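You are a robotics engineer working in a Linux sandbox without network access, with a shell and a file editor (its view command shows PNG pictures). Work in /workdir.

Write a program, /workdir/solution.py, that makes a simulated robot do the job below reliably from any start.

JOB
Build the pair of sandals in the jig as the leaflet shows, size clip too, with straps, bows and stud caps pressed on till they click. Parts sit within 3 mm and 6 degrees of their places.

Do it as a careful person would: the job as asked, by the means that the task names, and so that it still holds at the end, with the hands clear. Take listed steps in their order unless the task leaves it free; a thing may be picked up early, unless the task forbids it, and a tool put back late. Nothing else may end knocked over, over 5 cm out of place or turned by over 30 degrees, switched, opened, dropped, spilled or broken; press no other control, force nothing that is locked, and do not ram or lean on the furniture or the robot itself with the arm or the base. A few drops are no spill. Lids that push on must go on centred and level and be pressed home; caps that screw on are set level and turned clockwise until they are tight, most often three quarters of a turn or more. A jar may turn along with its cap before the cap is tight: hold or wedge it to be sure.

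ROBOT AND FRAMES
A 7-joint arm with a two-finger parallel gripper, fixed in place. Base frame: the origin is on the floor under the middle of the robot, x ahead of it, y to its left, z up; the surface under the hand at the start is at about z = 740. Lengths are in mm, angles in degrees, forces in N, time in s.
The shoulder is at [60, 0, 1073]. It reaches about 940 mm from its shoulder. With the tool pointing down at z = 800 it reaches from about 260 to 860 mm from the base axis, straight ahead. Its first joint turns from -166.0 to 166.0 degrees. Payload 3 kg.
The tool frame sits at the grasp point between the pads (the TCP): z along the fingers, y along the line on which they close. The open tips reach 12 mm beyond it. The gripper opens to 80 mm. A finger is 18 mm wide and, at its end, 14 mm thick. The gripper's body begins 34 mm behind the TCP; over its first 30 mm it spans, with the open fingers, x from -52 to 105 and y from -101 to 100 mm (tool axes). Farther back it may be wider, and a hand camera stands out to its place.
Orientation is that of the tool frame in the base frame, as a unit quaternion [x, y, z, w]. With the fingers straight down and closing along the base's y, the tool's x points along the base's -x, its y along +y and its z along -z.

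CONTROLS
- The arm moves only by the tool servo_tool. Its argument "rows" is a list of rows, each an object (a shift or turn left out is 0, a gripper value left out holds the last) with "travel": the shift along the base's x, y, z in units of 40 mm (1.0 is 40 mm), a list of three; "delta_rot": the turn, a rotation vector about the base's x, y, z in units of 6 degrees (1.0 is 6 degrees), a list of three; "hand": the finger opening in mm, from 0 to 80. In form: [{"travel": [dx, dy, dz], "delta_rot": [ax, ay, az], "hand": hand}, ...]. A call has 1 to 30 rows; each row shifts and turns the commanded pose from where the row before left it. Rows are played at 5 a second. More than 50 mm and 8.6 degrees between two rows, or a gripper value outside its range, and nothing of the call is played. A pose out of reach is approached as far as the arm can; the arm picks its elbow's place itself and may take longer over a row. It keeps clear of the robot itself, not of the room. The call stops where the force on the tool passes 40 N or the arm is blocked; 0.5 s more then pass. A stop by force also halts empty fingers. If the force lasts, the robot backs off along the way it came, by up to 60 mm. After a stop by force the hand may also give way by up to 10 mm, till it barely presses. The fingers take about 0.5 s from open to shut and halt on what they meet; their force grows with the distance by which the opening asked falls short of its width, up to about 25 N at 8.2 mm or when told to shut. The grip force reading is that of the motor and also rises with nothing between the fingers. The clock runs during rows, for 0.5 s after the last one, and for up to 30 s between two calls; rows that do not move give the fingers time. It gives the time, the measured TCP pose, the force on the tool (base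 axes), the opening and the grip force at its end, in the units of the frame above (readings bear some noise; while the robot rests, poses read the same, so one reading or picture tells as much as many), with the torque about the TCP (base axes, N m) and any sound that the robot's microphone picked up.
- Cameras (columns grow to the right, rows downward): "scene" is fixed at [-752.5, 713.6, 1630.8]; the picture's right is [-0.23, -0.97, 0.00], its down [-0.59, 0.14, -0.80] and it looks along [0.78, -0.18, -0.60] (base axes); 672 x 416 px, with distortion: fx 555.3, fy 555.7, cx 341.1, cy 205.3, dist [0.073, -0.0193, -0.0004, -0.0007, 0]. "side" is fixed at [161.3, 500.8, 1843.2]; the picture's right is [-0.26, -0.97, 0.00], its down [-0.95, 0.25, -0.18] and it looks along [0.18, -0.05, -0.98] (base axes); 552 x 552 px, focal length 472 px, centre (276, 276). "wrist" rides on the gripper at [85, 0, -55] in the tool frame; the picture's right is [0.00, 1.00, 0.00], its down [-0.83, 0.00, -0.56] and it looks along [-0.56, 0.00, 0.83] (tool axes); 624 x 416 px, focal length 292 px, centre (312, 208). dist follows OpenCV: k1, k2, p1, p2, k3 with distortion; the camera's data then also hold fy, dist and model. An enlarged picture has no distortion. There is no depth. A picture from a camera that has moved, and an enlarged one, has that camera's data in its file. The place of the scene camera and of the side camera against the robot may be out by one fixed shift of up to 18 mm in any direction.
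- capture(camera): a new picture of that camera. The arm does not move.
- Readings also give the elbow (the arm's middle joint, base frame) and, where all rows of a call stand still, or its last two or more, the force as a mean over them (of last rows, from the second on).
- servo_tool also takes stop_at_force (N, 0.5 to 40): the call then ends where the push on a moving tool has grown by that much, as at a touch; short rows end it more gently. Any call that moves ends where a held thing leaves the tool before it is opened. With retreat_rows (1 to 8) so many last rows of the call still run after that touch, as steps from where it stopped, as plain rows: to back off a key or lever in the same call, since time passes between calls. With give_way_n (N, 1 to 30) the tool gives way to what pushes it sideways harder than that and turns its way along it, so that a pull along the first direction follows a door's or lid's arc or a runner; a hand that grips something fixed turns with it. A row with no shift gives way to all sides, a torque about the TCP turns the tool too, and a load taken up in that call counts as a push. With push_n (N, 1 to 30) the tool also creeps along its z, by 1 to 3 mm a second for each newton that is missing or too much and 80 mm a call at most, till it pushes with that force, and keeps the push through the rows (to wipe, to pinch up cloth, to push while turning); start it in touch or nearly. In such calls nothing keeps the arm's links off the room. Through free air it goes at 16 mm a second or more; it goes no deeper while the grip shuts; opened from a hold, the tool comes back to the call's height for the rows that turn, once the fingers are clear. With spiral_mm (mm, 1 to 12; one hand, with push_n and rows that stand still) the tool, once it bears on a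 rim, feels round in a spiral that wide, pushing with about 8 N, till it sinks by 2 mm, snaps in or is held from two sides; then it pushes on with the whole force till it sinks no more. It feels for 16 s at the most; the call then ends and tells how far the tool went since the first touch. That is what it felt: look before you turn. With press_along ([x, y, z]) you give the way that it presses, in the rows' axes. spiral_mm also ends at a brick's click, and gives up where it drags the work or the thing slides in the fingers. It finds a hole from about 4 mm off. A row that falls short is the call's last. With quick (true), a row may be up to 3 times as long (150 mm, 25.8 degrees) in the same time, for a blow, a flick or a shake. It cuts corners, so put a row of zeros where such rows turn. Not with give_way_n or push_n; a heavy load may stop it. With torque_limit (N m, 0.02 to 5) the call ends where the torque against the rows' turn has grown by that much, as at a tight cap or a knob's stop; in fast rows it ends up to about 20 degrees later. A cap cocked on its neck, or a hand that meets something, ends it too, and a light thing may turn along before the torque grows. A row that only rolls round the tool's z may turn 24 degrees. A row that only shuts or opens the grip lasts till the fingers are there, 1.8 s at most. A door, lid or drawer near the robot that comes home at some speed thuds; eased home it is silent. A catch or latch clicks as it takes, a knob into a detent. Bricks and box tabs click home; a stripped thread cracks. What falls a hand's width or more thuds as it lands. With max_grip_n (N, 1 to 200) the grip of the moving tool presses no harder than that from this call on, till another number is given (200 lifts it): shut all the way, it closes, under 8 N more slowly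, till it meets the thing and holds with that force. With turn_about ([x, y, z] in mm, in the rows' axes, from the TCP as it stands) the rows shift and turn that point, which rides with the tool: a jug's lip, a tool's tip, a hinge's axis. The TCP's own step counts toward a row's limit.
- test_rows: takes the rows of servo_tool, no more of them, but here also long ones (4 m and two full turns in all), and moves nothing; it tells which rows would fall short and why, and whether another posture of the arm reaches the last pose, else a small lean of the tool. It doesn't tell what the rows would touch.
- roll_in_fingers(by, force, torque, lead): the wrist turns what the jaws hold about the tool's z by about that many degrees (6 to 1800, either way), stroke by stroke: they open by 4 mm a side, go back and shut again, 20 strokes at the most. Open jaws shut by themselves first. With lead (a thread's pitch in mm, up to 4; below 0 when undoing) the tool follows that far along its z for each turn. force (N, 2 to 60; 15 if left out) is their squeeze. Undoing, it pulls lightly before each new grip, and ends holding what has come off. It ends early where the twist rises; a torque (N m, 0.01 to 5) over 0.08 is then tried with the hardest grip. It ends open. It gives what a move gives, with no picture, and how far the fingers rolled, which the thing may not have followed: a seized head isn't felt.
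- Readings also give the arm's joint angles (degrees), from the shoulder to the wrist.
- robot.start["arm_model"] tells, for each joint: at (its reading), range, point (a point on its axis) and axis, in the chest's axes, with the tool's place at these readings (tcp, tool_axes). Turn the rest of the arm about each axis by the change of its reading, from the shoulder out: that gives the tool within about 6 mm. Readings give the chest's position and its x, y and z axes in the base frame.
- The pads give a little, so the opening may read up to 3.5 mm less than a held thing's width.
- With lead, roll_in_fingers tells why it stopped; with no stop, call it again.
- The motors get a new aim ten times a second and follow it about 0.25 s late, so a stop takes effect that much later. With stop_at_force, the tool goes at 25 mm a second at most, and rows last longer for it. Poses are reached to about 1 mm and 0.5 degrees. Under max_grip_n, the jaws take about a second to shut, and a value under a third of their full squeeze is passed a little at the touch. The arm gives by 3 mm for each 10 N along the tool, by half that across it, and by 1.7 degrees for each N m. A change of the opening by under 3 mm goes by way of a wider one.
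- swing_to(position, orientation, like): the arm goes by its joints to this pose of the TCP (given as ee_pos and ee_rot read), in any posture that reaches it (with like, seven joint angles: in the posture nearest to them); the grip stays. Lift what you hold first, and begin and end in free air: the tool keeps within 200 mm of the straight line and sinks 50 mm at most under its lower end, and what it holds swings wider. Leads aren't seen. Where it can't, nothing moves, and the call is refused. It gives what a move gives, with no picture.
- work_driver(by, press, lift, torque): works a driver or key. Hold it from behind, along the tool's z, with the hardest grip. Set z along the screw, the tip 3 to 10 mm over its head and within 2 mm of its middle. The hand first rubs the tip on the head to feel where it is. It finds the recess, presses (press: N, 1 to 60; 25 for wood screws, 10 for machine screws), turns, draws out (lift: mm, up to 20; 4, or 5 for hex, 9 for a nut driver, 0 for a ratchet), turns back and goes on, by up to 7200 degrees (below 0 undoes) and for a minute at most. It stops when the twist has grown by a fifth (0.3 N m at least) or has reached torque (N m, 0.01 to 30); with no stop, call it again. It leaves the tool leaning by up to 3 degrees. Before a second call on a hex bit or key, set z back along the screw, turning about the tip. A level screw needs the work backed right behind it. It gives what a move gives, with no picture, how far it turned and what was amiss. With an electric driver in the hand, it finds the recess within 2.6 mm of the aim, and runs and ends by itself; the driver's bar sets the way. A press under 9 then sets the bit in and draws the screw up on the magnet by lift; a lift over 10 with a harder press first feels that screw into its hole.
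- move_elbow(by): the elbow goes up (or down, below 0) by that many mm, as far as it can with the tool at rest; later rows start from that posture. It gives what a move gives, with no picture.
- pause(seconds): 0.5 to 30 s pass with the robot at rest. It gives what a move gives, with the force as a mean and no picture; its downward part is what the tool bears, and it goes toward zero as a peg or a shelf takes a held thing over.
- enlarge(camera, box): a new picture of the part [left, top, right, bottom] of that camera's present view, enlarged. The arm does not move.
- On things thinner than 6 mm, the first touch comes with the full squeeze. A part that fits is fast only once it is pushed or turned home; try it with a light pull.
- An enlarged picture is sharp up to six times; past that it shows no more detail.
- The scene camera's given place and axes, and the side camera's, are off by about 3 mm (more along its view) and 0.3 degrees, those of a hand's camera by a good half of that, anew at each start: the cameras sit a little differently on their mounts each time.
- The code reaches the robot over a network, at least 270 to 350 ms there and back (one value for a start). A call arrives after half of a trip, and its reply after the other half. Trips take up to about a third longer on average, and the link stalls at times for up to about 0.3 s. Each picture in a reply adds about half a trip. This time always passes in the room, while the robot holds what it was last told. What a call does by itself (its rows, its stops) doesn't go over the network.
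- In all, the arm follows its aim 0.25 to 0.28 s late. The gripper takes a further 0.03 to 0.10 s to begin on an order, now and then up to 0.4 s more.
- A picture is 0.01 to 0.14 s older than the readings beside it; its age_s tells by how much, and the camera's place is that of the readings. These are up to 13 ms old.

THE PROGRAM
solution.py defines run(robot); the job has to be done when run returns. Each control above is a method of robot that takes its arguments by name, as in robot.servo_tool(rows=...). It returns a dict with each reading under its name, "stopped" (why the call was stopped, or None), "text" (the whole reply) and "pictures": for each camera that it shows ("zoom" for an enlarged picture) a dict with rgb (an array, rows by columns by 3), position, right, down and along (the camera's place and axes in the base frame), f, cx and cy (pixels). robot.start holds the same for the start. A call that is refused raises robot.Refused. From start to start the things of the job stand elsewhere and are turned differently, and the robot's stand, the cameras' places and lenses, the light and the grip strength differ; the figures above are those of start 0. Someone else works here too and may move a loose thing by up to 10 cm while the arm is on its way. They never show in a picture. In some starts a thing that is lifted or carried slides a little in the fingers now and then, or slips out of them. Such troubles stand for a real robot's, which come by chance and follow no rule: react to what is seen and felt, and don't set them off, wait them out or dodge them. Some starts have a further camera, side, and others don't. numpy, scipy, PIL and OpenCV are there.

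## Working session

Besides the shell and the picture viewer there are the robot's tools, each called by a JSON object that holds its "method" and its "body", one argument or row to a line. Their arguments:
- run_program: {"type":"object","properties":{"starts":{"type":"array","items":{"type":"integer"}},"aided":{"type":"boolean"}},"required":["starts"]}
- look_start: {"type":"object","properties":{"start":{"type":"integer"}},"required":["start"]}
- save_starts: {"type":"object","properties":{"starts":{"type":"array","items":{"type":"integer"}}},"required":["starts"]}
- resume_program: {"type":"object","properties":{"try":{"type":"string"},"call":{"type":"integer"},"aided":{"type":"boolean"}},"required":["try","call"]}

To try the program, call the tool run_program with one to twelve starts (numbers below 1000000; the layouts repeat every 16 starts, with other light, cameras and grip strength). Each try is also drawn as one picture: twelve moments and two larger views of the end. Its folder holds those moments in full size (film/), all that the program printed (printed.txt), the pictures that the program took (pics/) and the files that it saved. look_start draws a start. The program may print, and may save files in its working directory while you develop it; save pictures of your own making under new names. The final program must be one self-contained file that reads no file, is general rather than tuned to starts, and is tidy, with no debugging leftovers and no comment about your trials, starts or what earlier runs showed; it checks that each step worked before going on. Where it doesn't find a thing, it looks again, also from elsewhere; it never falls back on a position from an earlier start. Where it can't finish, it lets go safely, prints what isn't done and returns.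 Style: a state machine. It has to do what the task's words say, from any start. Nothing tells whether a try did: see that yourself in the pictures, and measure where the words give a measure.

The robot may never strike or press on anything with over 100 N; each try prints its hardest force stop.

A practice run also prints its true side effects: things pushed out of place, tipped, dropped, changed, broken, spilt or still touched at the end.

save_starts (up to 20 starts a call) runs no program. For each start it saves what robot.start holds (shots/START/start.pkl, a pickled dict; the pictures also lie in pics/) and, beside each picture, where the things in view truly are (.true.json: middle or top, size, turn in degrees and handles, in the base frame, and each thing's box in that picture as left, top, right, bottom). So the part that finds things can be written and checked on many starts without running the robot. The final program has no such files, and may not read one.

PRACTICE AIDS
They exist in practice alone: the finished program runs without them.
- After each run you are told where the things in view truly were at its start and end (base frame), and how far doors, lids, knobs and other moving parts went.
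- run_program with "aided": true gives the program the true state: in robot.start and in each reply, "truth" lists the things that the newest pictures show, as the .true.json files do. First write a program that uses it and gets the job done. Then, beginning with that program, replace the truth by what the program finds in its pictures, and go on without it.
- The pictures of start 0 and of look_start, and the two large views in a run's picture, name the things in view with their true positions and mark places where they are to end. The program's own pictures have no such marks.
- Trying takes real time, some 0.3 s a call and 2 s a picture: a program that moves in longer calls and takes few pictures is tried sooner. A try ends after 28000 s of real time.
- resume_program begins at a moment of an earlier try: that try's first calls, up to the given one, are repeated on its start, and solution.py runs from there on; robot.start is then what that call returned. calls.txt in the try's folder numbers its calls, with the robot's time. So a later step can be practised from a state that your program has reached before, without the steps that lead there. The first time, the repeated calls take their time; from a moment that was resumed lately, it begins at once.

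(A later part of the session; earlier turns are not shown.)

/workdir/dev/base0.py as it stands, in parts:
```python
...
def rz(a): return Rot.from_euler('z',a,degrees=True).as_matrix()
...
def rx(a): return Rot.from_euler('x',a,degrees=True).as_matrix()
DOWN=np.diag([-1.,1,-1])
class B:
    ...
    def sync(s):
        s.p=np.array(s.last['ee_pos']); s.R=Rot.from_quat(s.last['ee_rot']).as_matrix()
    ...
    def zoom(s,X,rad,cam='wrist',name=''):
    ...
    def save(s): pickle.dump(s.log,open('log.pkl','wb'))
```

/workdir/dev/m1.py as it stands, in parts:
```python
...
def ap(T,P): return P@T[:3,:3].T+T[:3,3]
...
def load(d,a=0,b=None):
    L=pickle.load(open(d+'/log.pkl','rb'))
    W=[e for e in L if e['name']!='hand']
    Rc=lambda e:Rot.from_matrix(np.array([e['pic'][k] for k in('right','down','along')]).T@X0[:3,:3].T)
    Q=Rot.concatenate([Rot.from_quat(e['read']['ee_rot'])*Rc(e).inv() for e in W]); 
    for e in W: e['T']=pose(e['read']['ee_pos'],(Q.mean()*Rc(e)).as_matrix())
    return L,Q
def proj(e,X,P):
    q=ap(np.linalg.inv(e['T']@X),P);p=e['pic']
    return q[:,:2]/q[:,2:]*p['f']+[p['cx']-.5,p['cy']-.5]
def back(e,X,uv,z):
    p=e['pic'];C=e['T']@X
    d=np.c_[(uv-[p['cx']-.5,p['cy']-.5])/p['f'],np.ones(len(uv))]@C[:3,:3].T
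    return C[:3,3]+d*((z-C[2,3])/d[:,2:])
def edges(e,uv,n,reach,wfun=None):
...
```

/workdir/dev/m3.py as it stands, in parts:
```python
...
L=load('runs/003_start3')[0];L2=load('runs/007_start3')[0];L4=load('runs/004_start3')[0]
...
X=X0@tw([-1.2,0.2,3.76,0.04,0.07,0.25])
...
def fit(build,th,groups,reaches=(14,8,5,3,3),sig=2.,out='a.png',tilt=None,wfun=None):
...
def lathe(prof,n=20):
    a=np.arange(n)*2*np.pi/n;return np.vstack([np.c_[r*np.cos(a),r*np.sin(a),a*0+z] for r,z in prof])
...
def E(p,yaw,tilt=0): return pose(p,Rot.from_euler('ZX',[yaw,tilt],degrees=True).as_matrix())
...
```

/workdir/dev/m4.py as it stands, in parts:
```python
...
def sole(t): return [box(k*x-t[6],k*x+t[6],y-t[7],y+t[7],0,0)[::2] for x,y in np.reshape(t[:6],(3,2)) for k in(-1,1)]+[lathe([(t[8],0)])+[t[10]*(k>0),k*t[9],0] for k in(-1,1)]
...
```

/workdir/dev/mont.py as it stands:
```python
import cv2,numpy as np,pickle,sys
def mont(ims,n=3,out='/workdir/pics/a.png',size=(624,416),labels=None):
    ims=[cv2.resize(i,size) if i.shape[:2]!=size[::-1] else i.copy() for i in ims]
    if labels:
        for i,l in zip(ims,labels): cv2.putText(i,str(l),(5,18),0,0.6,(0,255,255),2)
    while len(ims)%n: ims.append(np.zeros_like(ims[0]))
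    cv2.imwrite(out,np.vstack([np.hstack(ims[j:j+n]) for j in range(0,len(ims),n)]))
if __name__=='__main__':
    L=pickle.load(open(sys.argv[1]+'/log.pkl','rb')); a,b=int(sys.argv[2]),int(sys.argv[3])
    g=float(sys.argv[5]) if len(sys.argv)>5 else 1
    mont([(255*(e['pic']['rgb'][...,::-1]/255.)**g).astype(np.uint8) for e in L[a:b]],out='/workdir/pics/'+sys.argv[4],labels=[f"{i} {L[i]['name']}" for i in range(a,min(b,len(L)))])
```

View /workdir/pics/a.png

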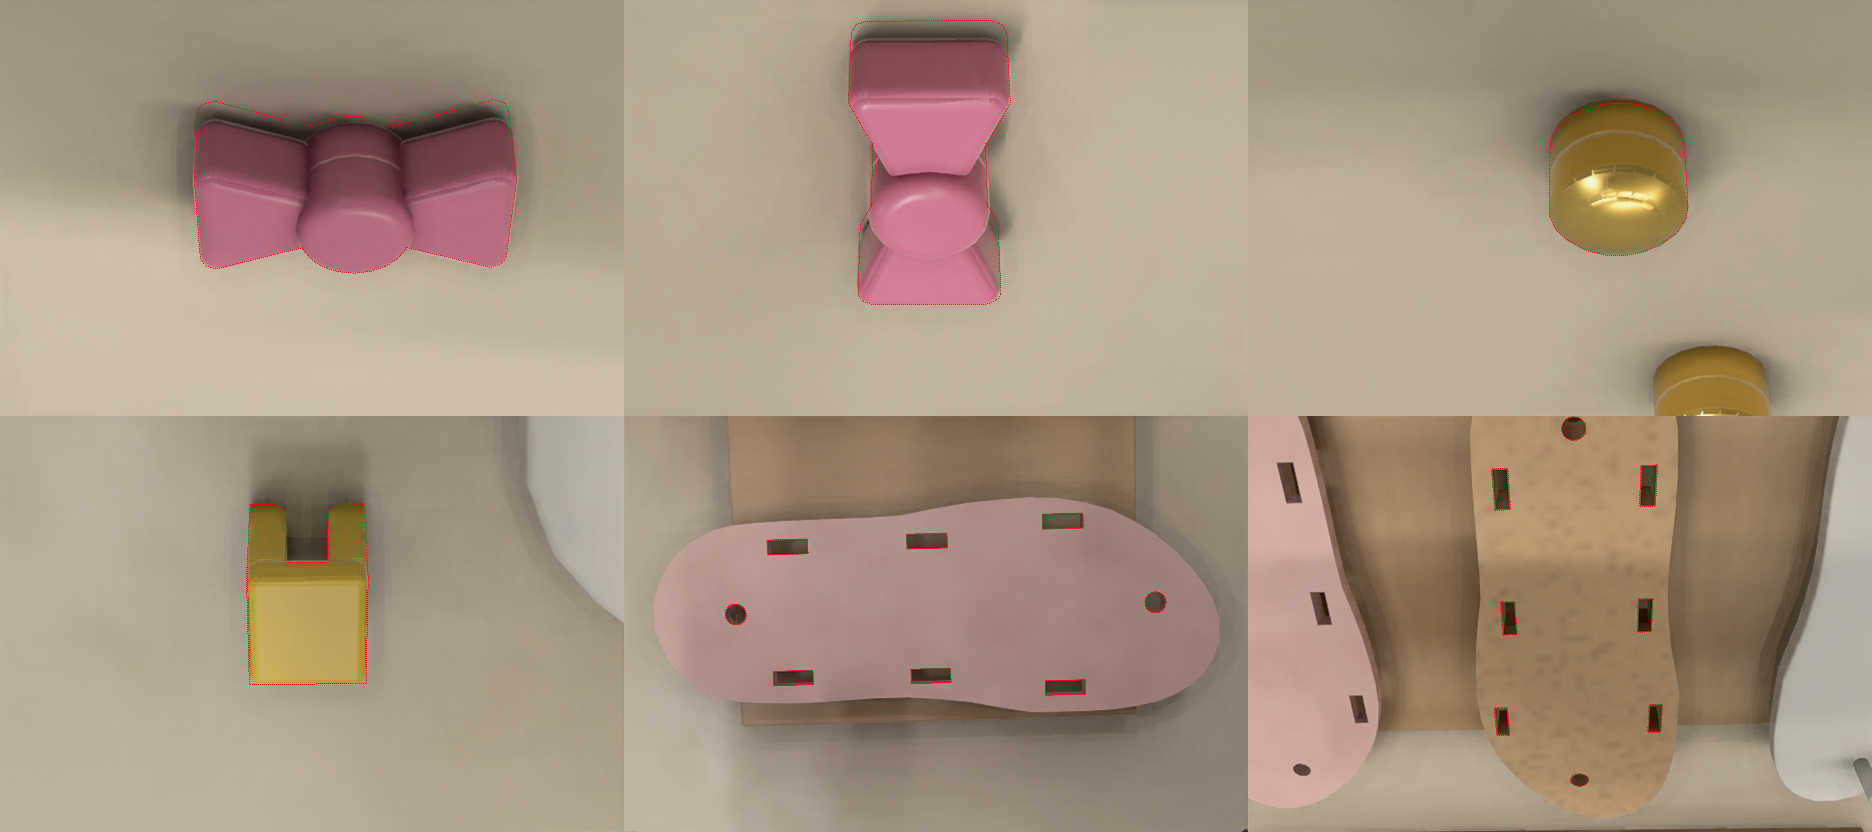

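```bash
cd /workdir; cat > dev/m5.py <<'E'
from m3 import *
import copy
def chroma(e):
    e=dict(e);p=dict(e['pic']);a=p['rgb'].astype(float)+10;p['rgb']=255*(a/a.sum(2,keepdims=True)*1.5)**(1/2.2);e['pic']=p;return e
def bow(t):
    L_,W,w0,h,r,H,c,c2,z0=t
    o=[(4,w0),(L_-1.6,W),(L_-.5,W-.45),(L_,W-1.5)];i=[(4,w0-c),(L_-1.6,W-c),(L_-c,W-1.5)]
    s=np.array([[x,k*y,z] for k in(-1,1) for q,zs in((o,(z0+c,h-c)),(i,(z0,h))) for x,y in q for z in zs])
    return [s,s*[-1,1,1],lathe([(r,0),(r,H-c2),(r-.3*c2,H-.3*c2),(r-c2,H)])]
th,i4=fit(bow,[15.9,7.5,3.65,8,5.8,10.6,.5,1.4,0.5],[(E([411,321,739.8],-37.2),[chroma(e) for e in L[18:21]])],reaches=(14,10,8,5,4,4),tilt=30,wfun=(-1,1,0),sig=.7)
# sole outline (top face), in the frame of its two holes
ang=np.radians(np.arange(0,360,1.)+.5)
def trace(e,T,P0,wfun,reach=10):
    d=np.roll(P0,-1,0)-np.roll(P0,1,0);N=np.c_[d[:,1],-d[:,0]];N/=np.linalg.norm(N,axis=1)[:,None]
    f=lambda P:proj(e,X,ap(T,np.c_[P,P[:,0]*0]));uv=f(P0);d=np.roll(uv,-1,0)-np.roll(uv,1,0);n=np.c_[-d[:,1],d[:,0]];n/=np.linalg.norm(n,axis=1)[:,None]
    Ed,ok=edges(e,uv,n,reach,wfun);Q=ap(np.linalg.inv(T),back(e,X,Ed,T[2,3]))[:,:2];return Q,((Q-P0)*N).sum(1),ok,N
e=L[12];T=E([670.1,195.88,764.69],-43.66);a=e['pic']['rgb'].astype(float)
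m=((a[...,2]>a[...,1]*.9)&(a[...,0]>a[...,1]*1.2)).astype(np.uint8);c=max(cv2.findContours(m,0,1)[0],key=len)[::-1,0].astype(float)
P=ap(np.linalg.inv(T),back(e,X,c,T[2,3]))[:,:2];P=gaussian_filter1d(P,5,axis=0,mode='wrap')[::3]
if cv2.contourArea(P.astype(np.float32),True)<0:P=P[::-1]
P=gaussian_filter1d(trace(chroma(e),T,P,(-.5,1,-.5),4)[0],1.5,axis=0,mode='wrap')
def res(P,n):
    Q=np.r_[P,P[:1]];s=np.r_[0,np.cumsum(np.linalg.norm(np.diff(Q,axis=0),axis=1))];t=np.linspace(0,s[-1],n,endpoint=False);return np.c_[np.interp(t,s,Q[:,0]),np.interp(t,s,Q[:,1])]
A=cv2.approxPolyDP(P.astype(np.float32),.1,True)[:,0];print(len(A),P.min(0),P.max(0));print([(round(float(x),1),round(float(y),1)) for x,y in A]);np.save('dev/sole.npy',P)
Pm=(P*[-1,1])[::-1]
Q,o,ok,N=trace(L[10],E([604.79,258.26,771.64],-43.64),Pm,None,4);print('midsole off',np.percentile(o[ok],[10,50,90]))
J=E([474.01,500.97,754.76],-45.01)
for sgn,PP in((-1,P),(1,Pm)):
  for e in (L[7],L2[4],L2[8]):
    Q,o,ok,N=trace(chroma(e),J,PP+[48*sgn,0],(-1,.5,.5),14);s=least_squares(lambda s:(N@s[:2]+s[2]-o)[ok],[0,0,1],loss='cauchy',f_scale=.2);print('pocket',sgn,s.x,np.median(abs(s.fun)).round(2))
def outs(t):
    S=[]
    ys=np.linspace(-40,32,13);ys=np.r_[-90,ys,90];Pd=res(P,900)
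    for a,b in zip(ys,ys[1:]):
        q=Pd[(Pd[:,1]>=a-.3)&(Pd[:,1]<=b+.3)];q=cv2.approxPolyDP(cv2.convexHull(q.astype(np.float32)),.03,True)[:,0];S.append(np.r_[np.c_[q,q[:,0]*0],np.c_[q,q[:,0]*0+t[0]]])
    return S
th,i1=fit(outs,[8],[(E([540,321,759.8],-43.65),L[8:10]),(E([250,535,759.8],-42.6),L2[19:23])],reaches=(8,5,3,3),tilt=30)
# fingers: pad corners picked in the picture with the jaws shut
def ray(e,u,v):
    p=e['pic'];return X[:3,:3]@np.array([(u+.5-p['cx'])/p['f'],(v+.5-p['cy'])/p['f'],1])
e=L4[4]
for nm,u,v,x in(('pad tip L',259,122,8.8),('pad tip R',382,122,8.8),('tip L',222,122,8.8),('tip R',418,122,8.8),('pad top L',248,227,8.8),('pad top R',394,227,8.8),('back L',266,304,-8.8),('back R',375,304,-8.8),('mid',320.5,161,8.8),('sh',191,229,8.8),('knee',69,380,10.5)):
    d=ray(e,u,v);print(nm,X[:3,3]+d*(x-X[0,3])/d[0])
def tri(obs):
    A=np.zeros((3,3));b=np.zeros(3)
    for e,u,v in obs:
        d=e['T'][:3,:3]@ray(e,u,v);d/=np.linalg.norm(d);M=np.eye(3)-np.outer(d,d);A+=M;b+=M@(e['T']@X)[:3,3]
    return ap(np.linalg.inv(E([474.01,500.97,739.8],-45.01)),np.linalg.solve(A,b)[None])[0]
a,b,c=L2[14:17]
print('leaflet corners',tri([(a,147,200),(b,187,245),(c,161,71)]),tri([(a,410,210),(b,404,146),(c,378,235)]))
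print('above',tri([(a,194,228),(b,224,254),(c,203,144)]),'final',tri([(a,294,236),(b,300,225),(c,294,213)]),'one',tri([(a,384,363),(c,307,363)]),'top right',tri([(b,209,412),(c,-20,353)]))
a,b=L2[17:19]
print('rack',tri([(a,88,103),(b,166,318)]),tri([(a,457,334),(b,538,115)]),tri([(a,531,257),(b,483,0)]),'peg',tri([(a,491,262),(b,430,85)]))
a,b=L2[19],L2[22]
print('sole rack',tri([(a,77,107),(b,540,46),(L2[21],505,83)]),tri([(L2[21],115,102),(b,77,64)]),'pin',tri([(L2[21],83,217),(b,90,252)]),tri([(L2[21],530,196),(b,522,240)]))
print(ap(np.linalg.inv(E([474.01,500.97,739.8],-45.01)),np.r_[back(a,X,np.array([[538,85.]]),746),[[184.1,594.9,760],[298.5,724.7,746]]]))
mont([i4[0],i4[2],i1[-1]])
E
python3 dev/m5.py
```

```text
theta [15.8, 7.5, 3.68, 8.67, 5.84, 10.74, 0.8, 1.42, 0.33]
res [0.23 0.21 0.37]
pose [411.03 321.02 739.68] [-37.27   0.01  -0.  ] lowest 739.68
66 [-29.62 -80.17] [30.1  74.85]
[(7.2, 74.8), (4.6, 74.7), (1.3, 73.7), (-1.3, 72.7), (-4.6, 70.8), (-8.8, 67.6), (-12.2, 64.7), (-14.5, 62.3), (-18.1, 58.2), (-19.9, 55.8), (-22.4, 51.8), (-24.7, 47.8), (-25.8, 45.3), (-26.6, 42.8), (-28.1, 37.1), (-29.0, 32.2), (-29.4, 28.9), (-29.6, 22.4), (-29.3, 14.2), (-28.9, 8.5), (-28.2, 2.7), (-26.0, -10.3), (-25.8, -12.8), (-25.4, -20.9), (-25.5, -32.3), (-25.3, -45.4), (-24.6, -56.1), (-23.8, -60.2), (-22.7, -63.5), (-21.1, -66.9), (-18.4, -71.2), (-16.4, -73.5), (-13.2, -76.0), (-9.9, -77.8), (-5.0, -79.7), (-2.5, -80.1), (2.5, -80.1), (5.0, -79.7), (9.2, -78.2), (13.5, -75.9), (16.7, -73.2), (18.7, -70.9), (21.2, -66.9), (23.0, -62.8), (24.2, -58.7), (24.6, -56.2), (25.1, -50.4), (25.5, -42.1), (24.8, -18.8), (24.9, -11.4), (25.2, -5.6), (26.8, 6.8), (29.0, 17.5), (29.8, 23.4), (30.1, 35.0), (29.6, 46.8), (29.0, 50.9), (27.9, 56.8), (26.1, 61.8), (24.3, 65.1),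 (22.6, 67.6), (20.4, 70.0), (18.0, 71.9), (15.6, 73.4), (12.2, 74.6), (10.5, 74.8)]
midsole off [-0.61 -0.19  0.09]
pocket -1 [-0.16  2.39  0.67] 0.08
pocket -1 [-0.31  2.75  0.65] 0.09
pocket -1 [0.33 2.95 0.5 ] 0.11
pocket 1 [-0.23  2.41  0.52] 0.11
pocket 1 [-0.32  2.81  0.49] 0.12
pocket 1 [0.05 2.97 0.63] 0.09
theta [5.45]
res [0.6  0.77 1.05 1.26 1.06 1.02]
pose [540.29 321.   758.41] [-43.59   0.02   0.  ] lowest 758.37
pose [250.55 534.28 760.48] [-42.47  -0.01   0.  ] lowest 760.46
pad tip L [ 8.8  -8.18  9.36]
pad tip R [8.8  8.16 9.27]
tip L [  8.8  -13.11   9.39]
tip R [ 8.8  12.95  9.24]
pad top L [ 8.8  -8.56 -5.71]
pad top R [ 8.8   8.23 -5.8 ]
back L [-8.8  -7.2  -5.47]
back R [-8.8   6.92 -5.54]
mid [ 8.8  -0.09  3.2 ]
sh [  8.8  -15.08  -5.92]
knee [ 10.5  -24.09 -22.2 ]
leaflet corners [252.91 203.3    7.22] [-168.32  228.18   -0.16]
above [173.29 230.27  44.24] final [ 18.41 240.82  50.05] one [-99.19 326.65 205.35] top right [229.55 307.76 268.13]
rack [-161.07   51.34   16.57] [-399.23   54.2    17.01] [-401.42   -7.78   13.2 ] peg [-365.69   -0.97   44.41]
sole rack [-144.35 -195.32    6.84] [-149.54  -76.65    7.42] pin [-183.99  -77.97   43.02] [-179.16 -192.35   42.75]
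[[-393.24 -205.66    6.2 ]
 [-271.39 -138.63   20.2 ]
 [-282.31   34.05    6.2 ]]
```

View /workdir/pics/a.png

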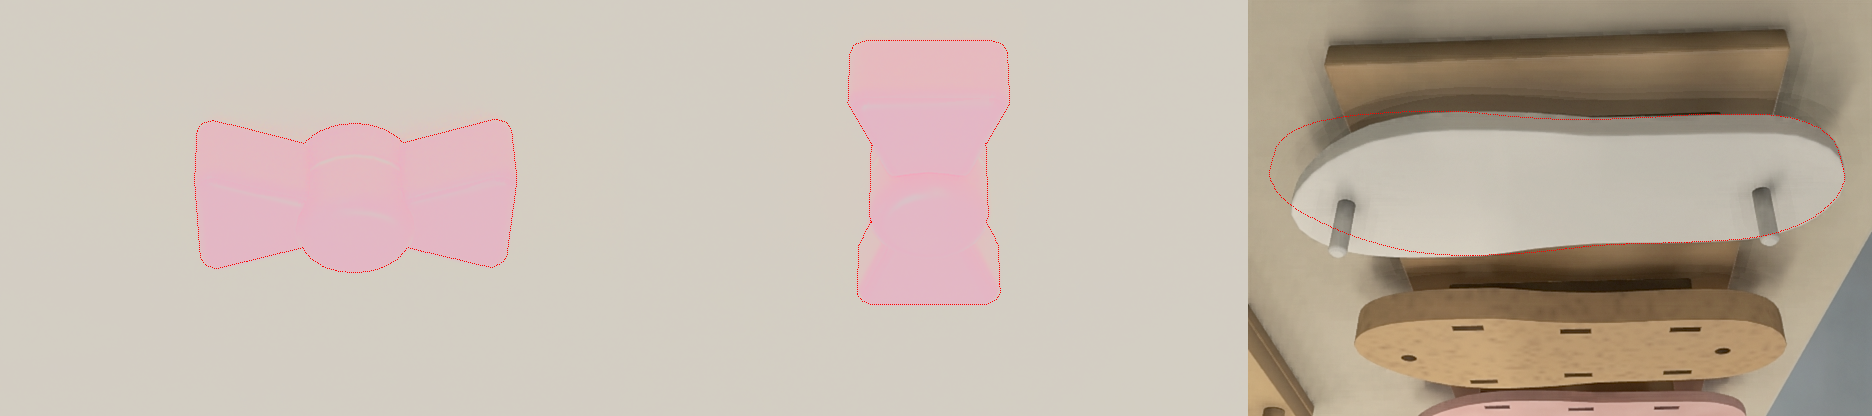

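```bash
cd /workdir; cat > dev/exp1.py <<'E'
import contextlib,io,sys
np.set_printoptions(suppress=True,precision=1,linewidth=170)
def pose(p=(0,0,0),R=np.eye(3)):
    T=np.eye(4);T[:3,3]=p;T[:3,:3]=R;return T
inv=np.linalg.inv
OFF=np.array([-0.07,-1.25,-0.2])
JIG=pose([474.01,500.97,739.8],rz(-45.01))
class X(B):
    def T(s): return pose(np.array(s.last['ee_pos'])+OFF,Rot.from_quat(s.last['ee_rot']).as_matrix())
    def to(s,T,**kw):
        s.sync()
        with contextlib.redirect_stdout(io.StringIO()): s.go(T[:3,3]-OFF,T[:3,:3],**kw)
        s.sync()
        if s.last['stopped']: print('stopped',s.last['stopped'])
    def far(s,T,z=860,hand=None):
        A=s.T(); A[2,3]=max(z,A[2,3]); s.to(A); Bq=T.copy(); Bq[2,3]=max(z,T[2,3])
        y=lambda T:(np.degrees(np.arctan2(-T[0,1],T[1,1]))+90)%360-90
        if abs(y(A)-y(T))>120: s.to(pose((A[:3,3]+Bq[:3,3])/2+[0,0,30],rz((y(A)+y(T))/2)@DOWN))
        s.to(Bq,hand=hand)
    def fine(s,T,**kw):
        s.to(T,step=10,hold=1,**kw)
        for i in range(2):
            if np.abs(s.T()[:2,3]-T[:2,3]).max()>.6: s.to(T,hold=1)
    def extra(s):
        known={'stopped','text','clock','ee_pos','ee_rot','wrist_force','mean force','ft_torque','grip_width','grasp_force','joint angles','elbow',"joints allow a turn about the tool's z of",'chest position','chest axes','truth','pictures'}
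        return {k:v for k,v in s.last.items() if k not in known} or ''
    def grip(s,w,**kw):
        s.last=s.r.servo_tool(rows=[dict(hand=w),dict(travel=[0,0,0])],**kw); print('grip',s.last['grip_width'],s.last['grasp_force'],s.last['wrist_force'],s.extra())
    def pick(s,P,G,w,name,rad):
        print('==',name); T=P@G
        s.far(T,hand=w); s.fine(pose([0,0,25])@T); s.to(T,step=8,stop_at_force=8); s.zoom(s.p+s.R@[0,0,12],rad,name=name+' open'); s.grip(0)
        G2=inv(P)@s.T(); G2=G2@pose([0,(inv(G2)@G)[1,3],0])
        s.to(pose([0,0,30])@s.T(),step=10); print('lifted',s.last['grip_width'],s.last['wrist_force'],s.extra()); return G2
    def place(s,P,G,w,name,rad,hover,fmax,bias=(0,0)):
        T=P@G; s.far(T); s.fine(pose([*bias,hover])@T); s.zoom(s.p+s.R@[0,0,15],rad,name=name+' hover')
        print('hover err',s.T()[:3,3]-T[:3,3]); out=[]
        for i in range(int(hover)+14):
            s.last=s.r.servo_tool(rows=[dict(travel=[0,0,-1/40])]+[dict(travel=[0,0,0])]*2); F=np.array(s.last.get('mean force',s.last['wrist_force'])); e=s.T()[:3,3]-T[:3,3]
            if np.linalg.norm(F)>1.5 or s.extra(): out.append(f'z{e[2]:.1f} F{F} {s.extra()}')
            if F[2]>fmax or s.last['stopped']: break
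        print(' | '.join(out),'end',e,s.last['stopped'])
        s.to(pose([0,0,F[2]*.3-.5])@s.T()); print('eased',s.last['wrist_force'],s.T()[2,3]-T[2,3]); s.grip(w); s.to(pose([0,0,45])@s.T(),step=10); s.zoom(T[:3,3],rad,name=name+' done')
def run(robot):
    with contextlib.redirect_stdout(open('out.txt','w')) as f:
        b=X(robot)
        try: go(b)
        finally: b.save(); f.flush()
BACK=rz(90)@DOWN; FRONT=rz(-90)@DOWN
S=JIG@pose([-48,2.5,12])
def go(b):
    T=JIG@pose([0,0,25],BACK); b.far(T,hand=0); b.to(T); b.to(pose([0,0,-12])@pose([0,0,6])@T,step=1,stop_at_force=4); print('touch',b.T()[2,3]-754.8,b.last['wrist_force'],b.extra())
    for nm,P,z,h in(('outsole',pose([540.3,321,759.8],rz(-43.6)),0,7),('midsole',pose([184.1,594.9,759.8],rz(-42.58)),7,12),('footbed',pose([670.1,195.88,759.8],rz(-43.66)),19,5)):
        G=b.pick(P,pose([-.3,-20,12+{0:3.5,7:2,19:.5}[z]],BACK),70,nm,80); b.place(S@pose([0,0,z]),G,66,nm,80,{0:7,7:21,19:9}[z],10)
    G=b.pick(pose([499.38,698.51,739.8],rz(154.76-180)),pose([0,0,28],BACK),70,'toe',40); b.place(S@pose([0,32.5,10]),G,66,'toe',45,18,25)
    G=b.pick(pose([298.49,724.67,745.8],rz(-45.6)),pose([0,0,32],BACK),62,'instep',40); b.place(S@pose([0,-4.5,10]),G,60,'instep',45,18,25)
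    P=pose([362.57,691.15,742.71],rz(134.34)@rx(49.06)); G=b.pick(P,pose([0,0,42],rx(-49.06)@FRONT)@pose([0,0,-3]),66,'heel',45)
    P=JIG@pose([20,-112,2.9],rx(49.06)); b.place(P,G,66,'heel',45,4,4)
    G=b.pick(P,pose([0,0,43],rx(-10)@FRONT)@pose([0,0,-3]),66,'heel',45); b.place(S@pose([0,-42.5,10]),G,62,'heel',50,18,25)
    G=b.pick(pose([411.03,321.02,739.8],rz(-37.27)),pose([0,0,13.5],BACK),46,'bow',22); b.place(S@pose([0,32.5,50.1]),G,44,'bow',25,8,25)
    G=b.pick(pose([309.16,400.67,739.8],rz(-45)),pose([0,0,13.5],BACK),28,'cap',20); b.place(S@pose([0,-4.5,62.2]),G,26,'cap',22,8,25)
    G=b.pick(pose([476.12,236.86,739.8],rz(114.78)),pose([0,0,15],DOWN),25,'clip',20); b.place(S@pose([0,-78.5,60.8-10.4],rz(180)),G,22,'clip',25,14,15)
E
cat dev/base0.py dev/exp1.py > solution.py
```

```text
(no output)
```

{"method": "run_program", "body": {
  "starts": [3],
  "aided": true
}}

```text
start 3: the program ran to its end; ended at 578 s after 380 calls; force stops 0; side effects: none; picture: runs/008_start3/film.png
truly, at the start (base frame, mm): rubber outsole middle [538.0, 320.0, 772.0], turned -44.0 degrees; cork midsole middle [182.0, 594.0, 766.0], turned -43.0 degrees; pink footbed middle [668.0, 195.0, 762.0], turned -44.0 degrees; rubber outsole middle [248.0, 534.0, 772.0], turned -43.0 degrees; cork midsole middle [603.0, 258.0, 766.0], turned -44.0 degrees; pink footbed middle [116.0, 655.0, 762.0], turned -43.0 degrees; size clip middle [476.0, 238.0, 747.0], turned 115.0 degrees; heel strap middle [383.0, 713.0, 748.0], turned 134.0 degrees; instep strap middle [298.0, 726.0, 774.0], turned -46.0 degrees; toe strap middle [499.0, 699.0, 762.0], turned 155.0 degrees; pink bow middle [411.0, 322.0, 745.0], turned -37.0 degrees; gold stud cap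 middle [309.0, 402.0, 746.0], turned -149.0 degrees; heel strap middle [679.0, 507.0, 748.0], turned -117.0 degrees; instep strap middle [721.0, 370.0, 774.0], turned -44.0 degrees; toe strap middle [744.0, 438.0, 762.0], turned -10.0 degrees; pink bow middle [349.0, 356.0, 745.0], turned 113.0 degrees
truly, at the end (base frame, mm): rubber outsole middle [440.0, 536.0, 764.0], turned -46.0 degrees; cork midsole middle [441.0, 536.0, 765.0], turned -46.0 degrees; pink footbed middle [441.0, 536.0, 773.0], turned -46.0 degrees; rubber outsole middle [248.0, 534.0, 772.0], turned -43.0 degrees; cork midsole middle [603.0, 258.0, 766.0], turned -44.0 degrees; pink footbed middle [116.0, 655.0, 762.0], turned -43.0 degrees; size clip middle [359.0, 444.0, 747.0], turned -68.0 degrees; heel strap middle [398.0, 494.0, 773.0], turned -51.0 degrees; instep strap middle [439.0, 534.0, 790.0], turned -46.0 degrees; toe strap middle [499.0, 699.0, 762.0], turned 155.0 degrees; pink bow middle [465.0, 560.0, 781.0], turned -45.0 degrees; gold stud cap middle [439.0, 534.0, 820.0], turned -150.0 degrees; heel strap middle [679.0, 507.0, 748.0], turned -117.0 degrees; instep strap middle [721.0, 370.0, 774.0], turned -44.0 degrees; toe strap middle [744.0, 438.0, 762.0], turned -10.0 degrees; pink bow middle [349.0, 356.0, 745.0], turned 113.0 degrees
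```

```bash
cd /workdir; tr -s ' ' < runs/008_start3/out.txt | cut -c1-520
```

```text
stopped stopped in row 3: the force on the tool changed by as much as was asked; the commanded pose now lies on the row's line, as far along as the tool got
touch 12.299999999999955 [-1.6, -0.9, 0.5] {'stopped in row 3': "the force on the tool changed by as much as was asked; the commanded pose now lies on the row's line, as far along as the tool got"}
== outsole
zoom outsole open 1.00 times; it has an f, cx and cy of its own 0.6s
grip 49.4 34.7 [-0.5, 0.4, 0.5] 
lifted 49.4 [0.4, 0.1, -0.1] 
zoom outsole hover 1.00 times; it has an f, cx and cy of its own 0.9s
hover err [-0.5 -0. 6.5]
z-0.3 F[-0.1 -0.5 2.5] | z-0.3 F[-0.9 -1.2 4.8] | z-0.3 F[-1.2 -2.2 6.7] | z-0.3 F[-1.9 -2.7 9.1] | z-0.4 F[-2.5 -3.6 11. ] end [-0.3 0.4 -0.4] None
eased [-2.2, -3.1, 9.0] -0.3997925856195934
grip 66.3 0.1 [-0.4, 0.1, -0.1] 
zoom outsole done 1.14 times; it has an f, cx and cy of its own 0.7s
== midsole
zoom midsole open 1.00 times; it has an f, cx and cy of its own 0.6s
grip 49.3 35.0 [-1.0, 0.1, 0.0] 
lifted 49.3 [-0.3, -0.6, 0.0] 
zoom midsole hover 1.00 times; it has an f, cx and cy of its own 0.9s
hover err [ 0.1 -0.1 21. ]
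z15.6 F[-0.5 -0.1 1.9] | z15.4 F[-1.4 -0.9 4.4] | z12.8 F[-0.9 -0.7 3.3] | z0.1 F[-0.4 -0.7 2.2] | z0.0 F[-0.4 -1.1 4.7] | z0.0 F[-1.3 -2.1 6.6] | z-0.3 F[-1.4 -3.1 8.4] | z-0.3 F[-1.2 -3. 8.6] | z-0.6 F[-2.1 -3.9 10.9] end [ 0.2 0.1 -0.6] None
eased [-1.7, -2.5, 6.8] -0.599451268652615
grip 66.2 0.0 [1.1, 0.0, 0.0] 
zoom midsole done 1.13 times; it has an f, cx and cy of its own 0.9s
== footbed
zoom footbed open 1.00 times; it has an f, cx and cy of its own 0.5s
grip 49.0 35.2 [0.4, -0.8, 0.6] 
lifted 49.0 [-0.6, -0.2, 0.0] 
zoom footbed hover 1.00 times; it has an f, cx and cy of its own 1.0s
hover err [-0.5 0.2 8.3]
z0.8 F[-0.5 -0.5 2. ] | z0.7 F[-0.5 -1.2 4.4] | z0.7 F[-0.3 0.8 6.1] | z0.7 F[-1.1 -0.3 8. ] | z0.6 F[-1.6 -1.1 10.3] end [-0.5 -0. 0.6] None
eased [-0.4, 0.7, 3.9] 0.7007461686041552
grip 66.2 0.0 [0.1, -0.1, -0.4] 
zoom footbed done 1.16 times; it has an f, cx and cy of its own 0.7s
== toe
zoom toe open 1.83 times; it has an f, cx and cy of its own 0.8s
grip 0.0 27.5 [-0.4, -0.5, 0.6] 
lifted 0.0 [0.0, 0.2, -0.9] 
zoom toe hover 1.67 times; it has an f, cx and cy of its own 0.6s
hover err [-0. 0.4 17.9]
 end [ 0.4 0.5 -13.9] None
eased [0.1, -0.6, -0.1] -13.899446030469107
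grip 65.9 0.0 [-0.4, 1.0, -0.3] 
zoom toe done 1.86 times; it has an f, cx and cy of its own 0.8s
== instep
zoom instep open 1.83 times; it has an f, cx and cy of its own 0.6s
grip 44.7 34.9 [-0.8, 0.3, 0.3] 
lifted 44.7 [0.4, -0.1, 1.1] 
zoom instep hover 1.67 times; it has an f, cx and cy of its own 0.7s
hover err [ 0. -0. 16.8]
z1.4 F[-0.5 -0.5 2.1] | z0.3 F[-0.7 -0.5 3.2] {'heard': 'snap'} | z0.3 F[-1.1 -1.2 5. ] | z0.3 F[-1.4 -2.3 6.8] | z0.3 F[-1.8 -2.8 8.7] | z0.3 F[-2.6 -3.8 10.6] | z0.3 F[-2.3 -3.2 11. ] | z0.2 F[-2. -1.6 12.1] | z0.2 F[-3.3 -3.4 15.6] | z0.3 F[-3.9 -3.9 17.5] | z0.3 F[-4.7 -4.7 19.8] | z0.3 F[-4.1 -4.2 19.6] | z0.3 F[-2.8 -4.8 21.2] | z0.3 F[-3.6 -5.7 23. ] | z0.2 F[-4. -6.3 24.9] | z-0.3 F[-4.4 -5.6 26. ] end [ 1.2 1.6 -0.3] None
eased [-0.1, 0.3, 12.5] -0.30006470822036135
grip 60.4 0.1 [0.3, 0.4, -0.1] 
zoom instep done 1.96 times; it has an f, cx and cy of its own 0.5s
== heel
zoom heel open 1.63 times; it has an f, cx and cy of its own 0.6s
grip 47.6 34.9 [0.3, -0.7, -0.7] 
lifted 47.6 [0.1, 0.3, 0.4] 
zoom heel hover 1.67 times; it has an f, cx and cy of its own 0.8s
hover err [-0.2 0.5 4.2]
z-0.4 F[-0.3 -0.5 2. ] | z-0.5 F[-0.9 -0.9 5. ] end [-0. 0.2 -0.5] None
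eased [-0.9, -1.0, 4.3] -0.3893354928264898
grip 65.7 0.0 [-0.3, 0.4, -0.1] 
zoom heel done 2.05 times; it has an f, cx and cy of its own 0.6s
== heel
zoom heel open 1.63 times; it has an f, cx and cy of its own 0.6s
grip 47.5 35.1 [-0.1, 0.5, -0.6] 
lifted 47.5 [-0.5, -0.5, 1.2] 
zoom heel hover 1.51 times; it has an f, cx and cy of its own 1.2s
hover err [ 0.6 0.1 17.1]
z14.5 F[-0.1 -0.2 1.5] | z14.5 F[-0.4 -0.5 2.8] | z14.5 F[ 1.1 -0.4 4.5] | z14.4 F[-0.9 -1.8 6.8] | z14.7 F[ 0.2 -1.9 8.8] | z14.7 F[-1.3 -0.7 10.6] | z14.7 F[-2.2 -1.8 12.9] | z14.7 F[-0.7 -1.9 14.7] | z14.7 F[-0.8 -2.5 16.8] | z14.6 F[-1.5 -3.1 19. ] | z14.4 F[-2.7 -3.8 20.9] | z14.4 F[-2.2 -2.8 22.8] | z14.3 F[-4.9 -3.2 25.2] end [ 1.5 2. 14.3] None
eased [-1.3, 0.7, 10.2] 14.471758149884863
grip 62.2 0.0 [-0.1, 0.3, 0.1] 
zoom heel done 1.90 times; it has an f, cx and cy of its own 0.7s
== bow
zoom bow open 3.33 times; it has an f, cx and cy of its own 0.6s
grip 31.2 34.9 [0.4, -0.3, 1.1] 
lifted 31.2 [0.7, 0.3, -0.6] 
zoom bow hover 2.99 times; it has an f, cx and cy of its own 0.6s
hover err [-0.3 0. 8.3]
 end [ 0.2 0.9 -13.5] None
eased [0.2, 0.0, -0.7] -13.399592283169568
grip 44.3 0.0 [-0.2, 0.5, -0.1] 
zoom bow done 3.34 times; it has an f, cx and cy of its own 0.6s
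== cap
zoom cap open 3.67 times; it has an f, cx and cy of its own 0.6s
grip 13.1 35.0 [-0.3, -1.0, 0.6] 
lifted 13.1 [-0.7, 0.3, 0.4] 
zoom cap hover 3.43 times; it has an f, cx and cy of its own 0.7s
hover err [-0. -0.1 8.8]
z4.5 F[-0.3 -0.3 3.8] | z1.6 F[-0.3 0.7 1.8] | z0.9 F[-0.7 -0. 3.2] {'heard': 'snap'} | z0.8 F[-0.8 -0.8 4.6] | z0.8 F[ 0.3 -0.8 6. ] | z0.8 F[ 0.1 -0.8 8.1] | z0.8 F[-0.2 -1.9 9.8] | z0.8 F[-1. -3.1 12. ] | z0.8 F[-3. -1.5 13.3] | z0.8 F[-1.6 -1.7 14.9] | z0.6 F[-1.9 -2.3 16.6] | z-0.6 F[-2. -2.7 17. ] | z-1.7 F[-1.6 -2.3 16.3] | z-1.7 F[-1.8 -2.9 17.2] | z-2.3 F[-1.2 -2.3 18.7] {'heard': 'pop'} | z-2.3 F[-0.4 -1.4 19.6] end [ 1. 1. -2.3] None
eased [0.7, 1.9, 10.0] -2.199466244093287
grip 25.7 0.0 [-0.2, 0.3, 0.6] 
zoom cap done 4.04 times; it has an f, cx and cy of its own 0.6s
== clip
zoom clip open 3.67 times; it has an f, cx and cy of its own 0.8s
grip 10.5 34.9 [0.4, 0.7, -0.1] 
lifted 10.5 [-0.3, -0.1, -0.4] 
zoom clip hover 2.99 times; it has an f, cx and cy of its own 0.7s
hover err [-0.4 -0.4 13.4]
 end [ -1.1 -0.3 -14.2] None
eased [-0.1, -0.4, 0.3] -14.201797487050044
grip 22.4 0.2 [-0.5, 0.4, -0.1] 
zoom clip done 3.35 times; it has an f, cx and cy of its own 0.7s
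```

```bash
cd /workdir; python3 - <<'E'
import sys,pickle,numpy as np;sys.path.insert(0,'dev')
from mont import mont
L=pickle.load(open('runs/008_start3/log.pkl','rb'))
I=[1,4,9,13,18,19,22,25,28]
mont([(255*(L[i]['pic']['rgb'][...,::-1]/255)**.75).astype(np.uint8) for i in I],labels=[f"{i} {L[i]['name']}" for i in I])
for i in (9,18,19): print(L[i]['read']['text'][-330:] if i==9 else L[i]['read']['joint angles'],L[i]['read']['ee_pos'])
E
```

```text
 27.5, -9.0, 75.4, -4.1]
elbow: [237.0, 273.2, 1064.8]
out of reach, approached as far as the arm can: row 2 (row 2: the arm is stretched; short by 8.0 mm and 0.0 degrees)
joints allow a turn about the tool's z of: [120.0, -210.0]
chest position: [0.1, -0.1, 1073.1]
chest axes: [[1.0, 0.0, 0.0], [0.0, 1.0, 0.0], [0.0, 0.0, 1.0]] [491.6, 683.0, 841.2]
[14.4, 31.9, 29.8, 132.7, -156.2, 22.4, -35.2] [384.5, 384.4, 772.9]
[26.5, 41.6, 31.8, 101.9, -23.8, 54.1, -155.2] [412.8, 508.3, 824.9]
```

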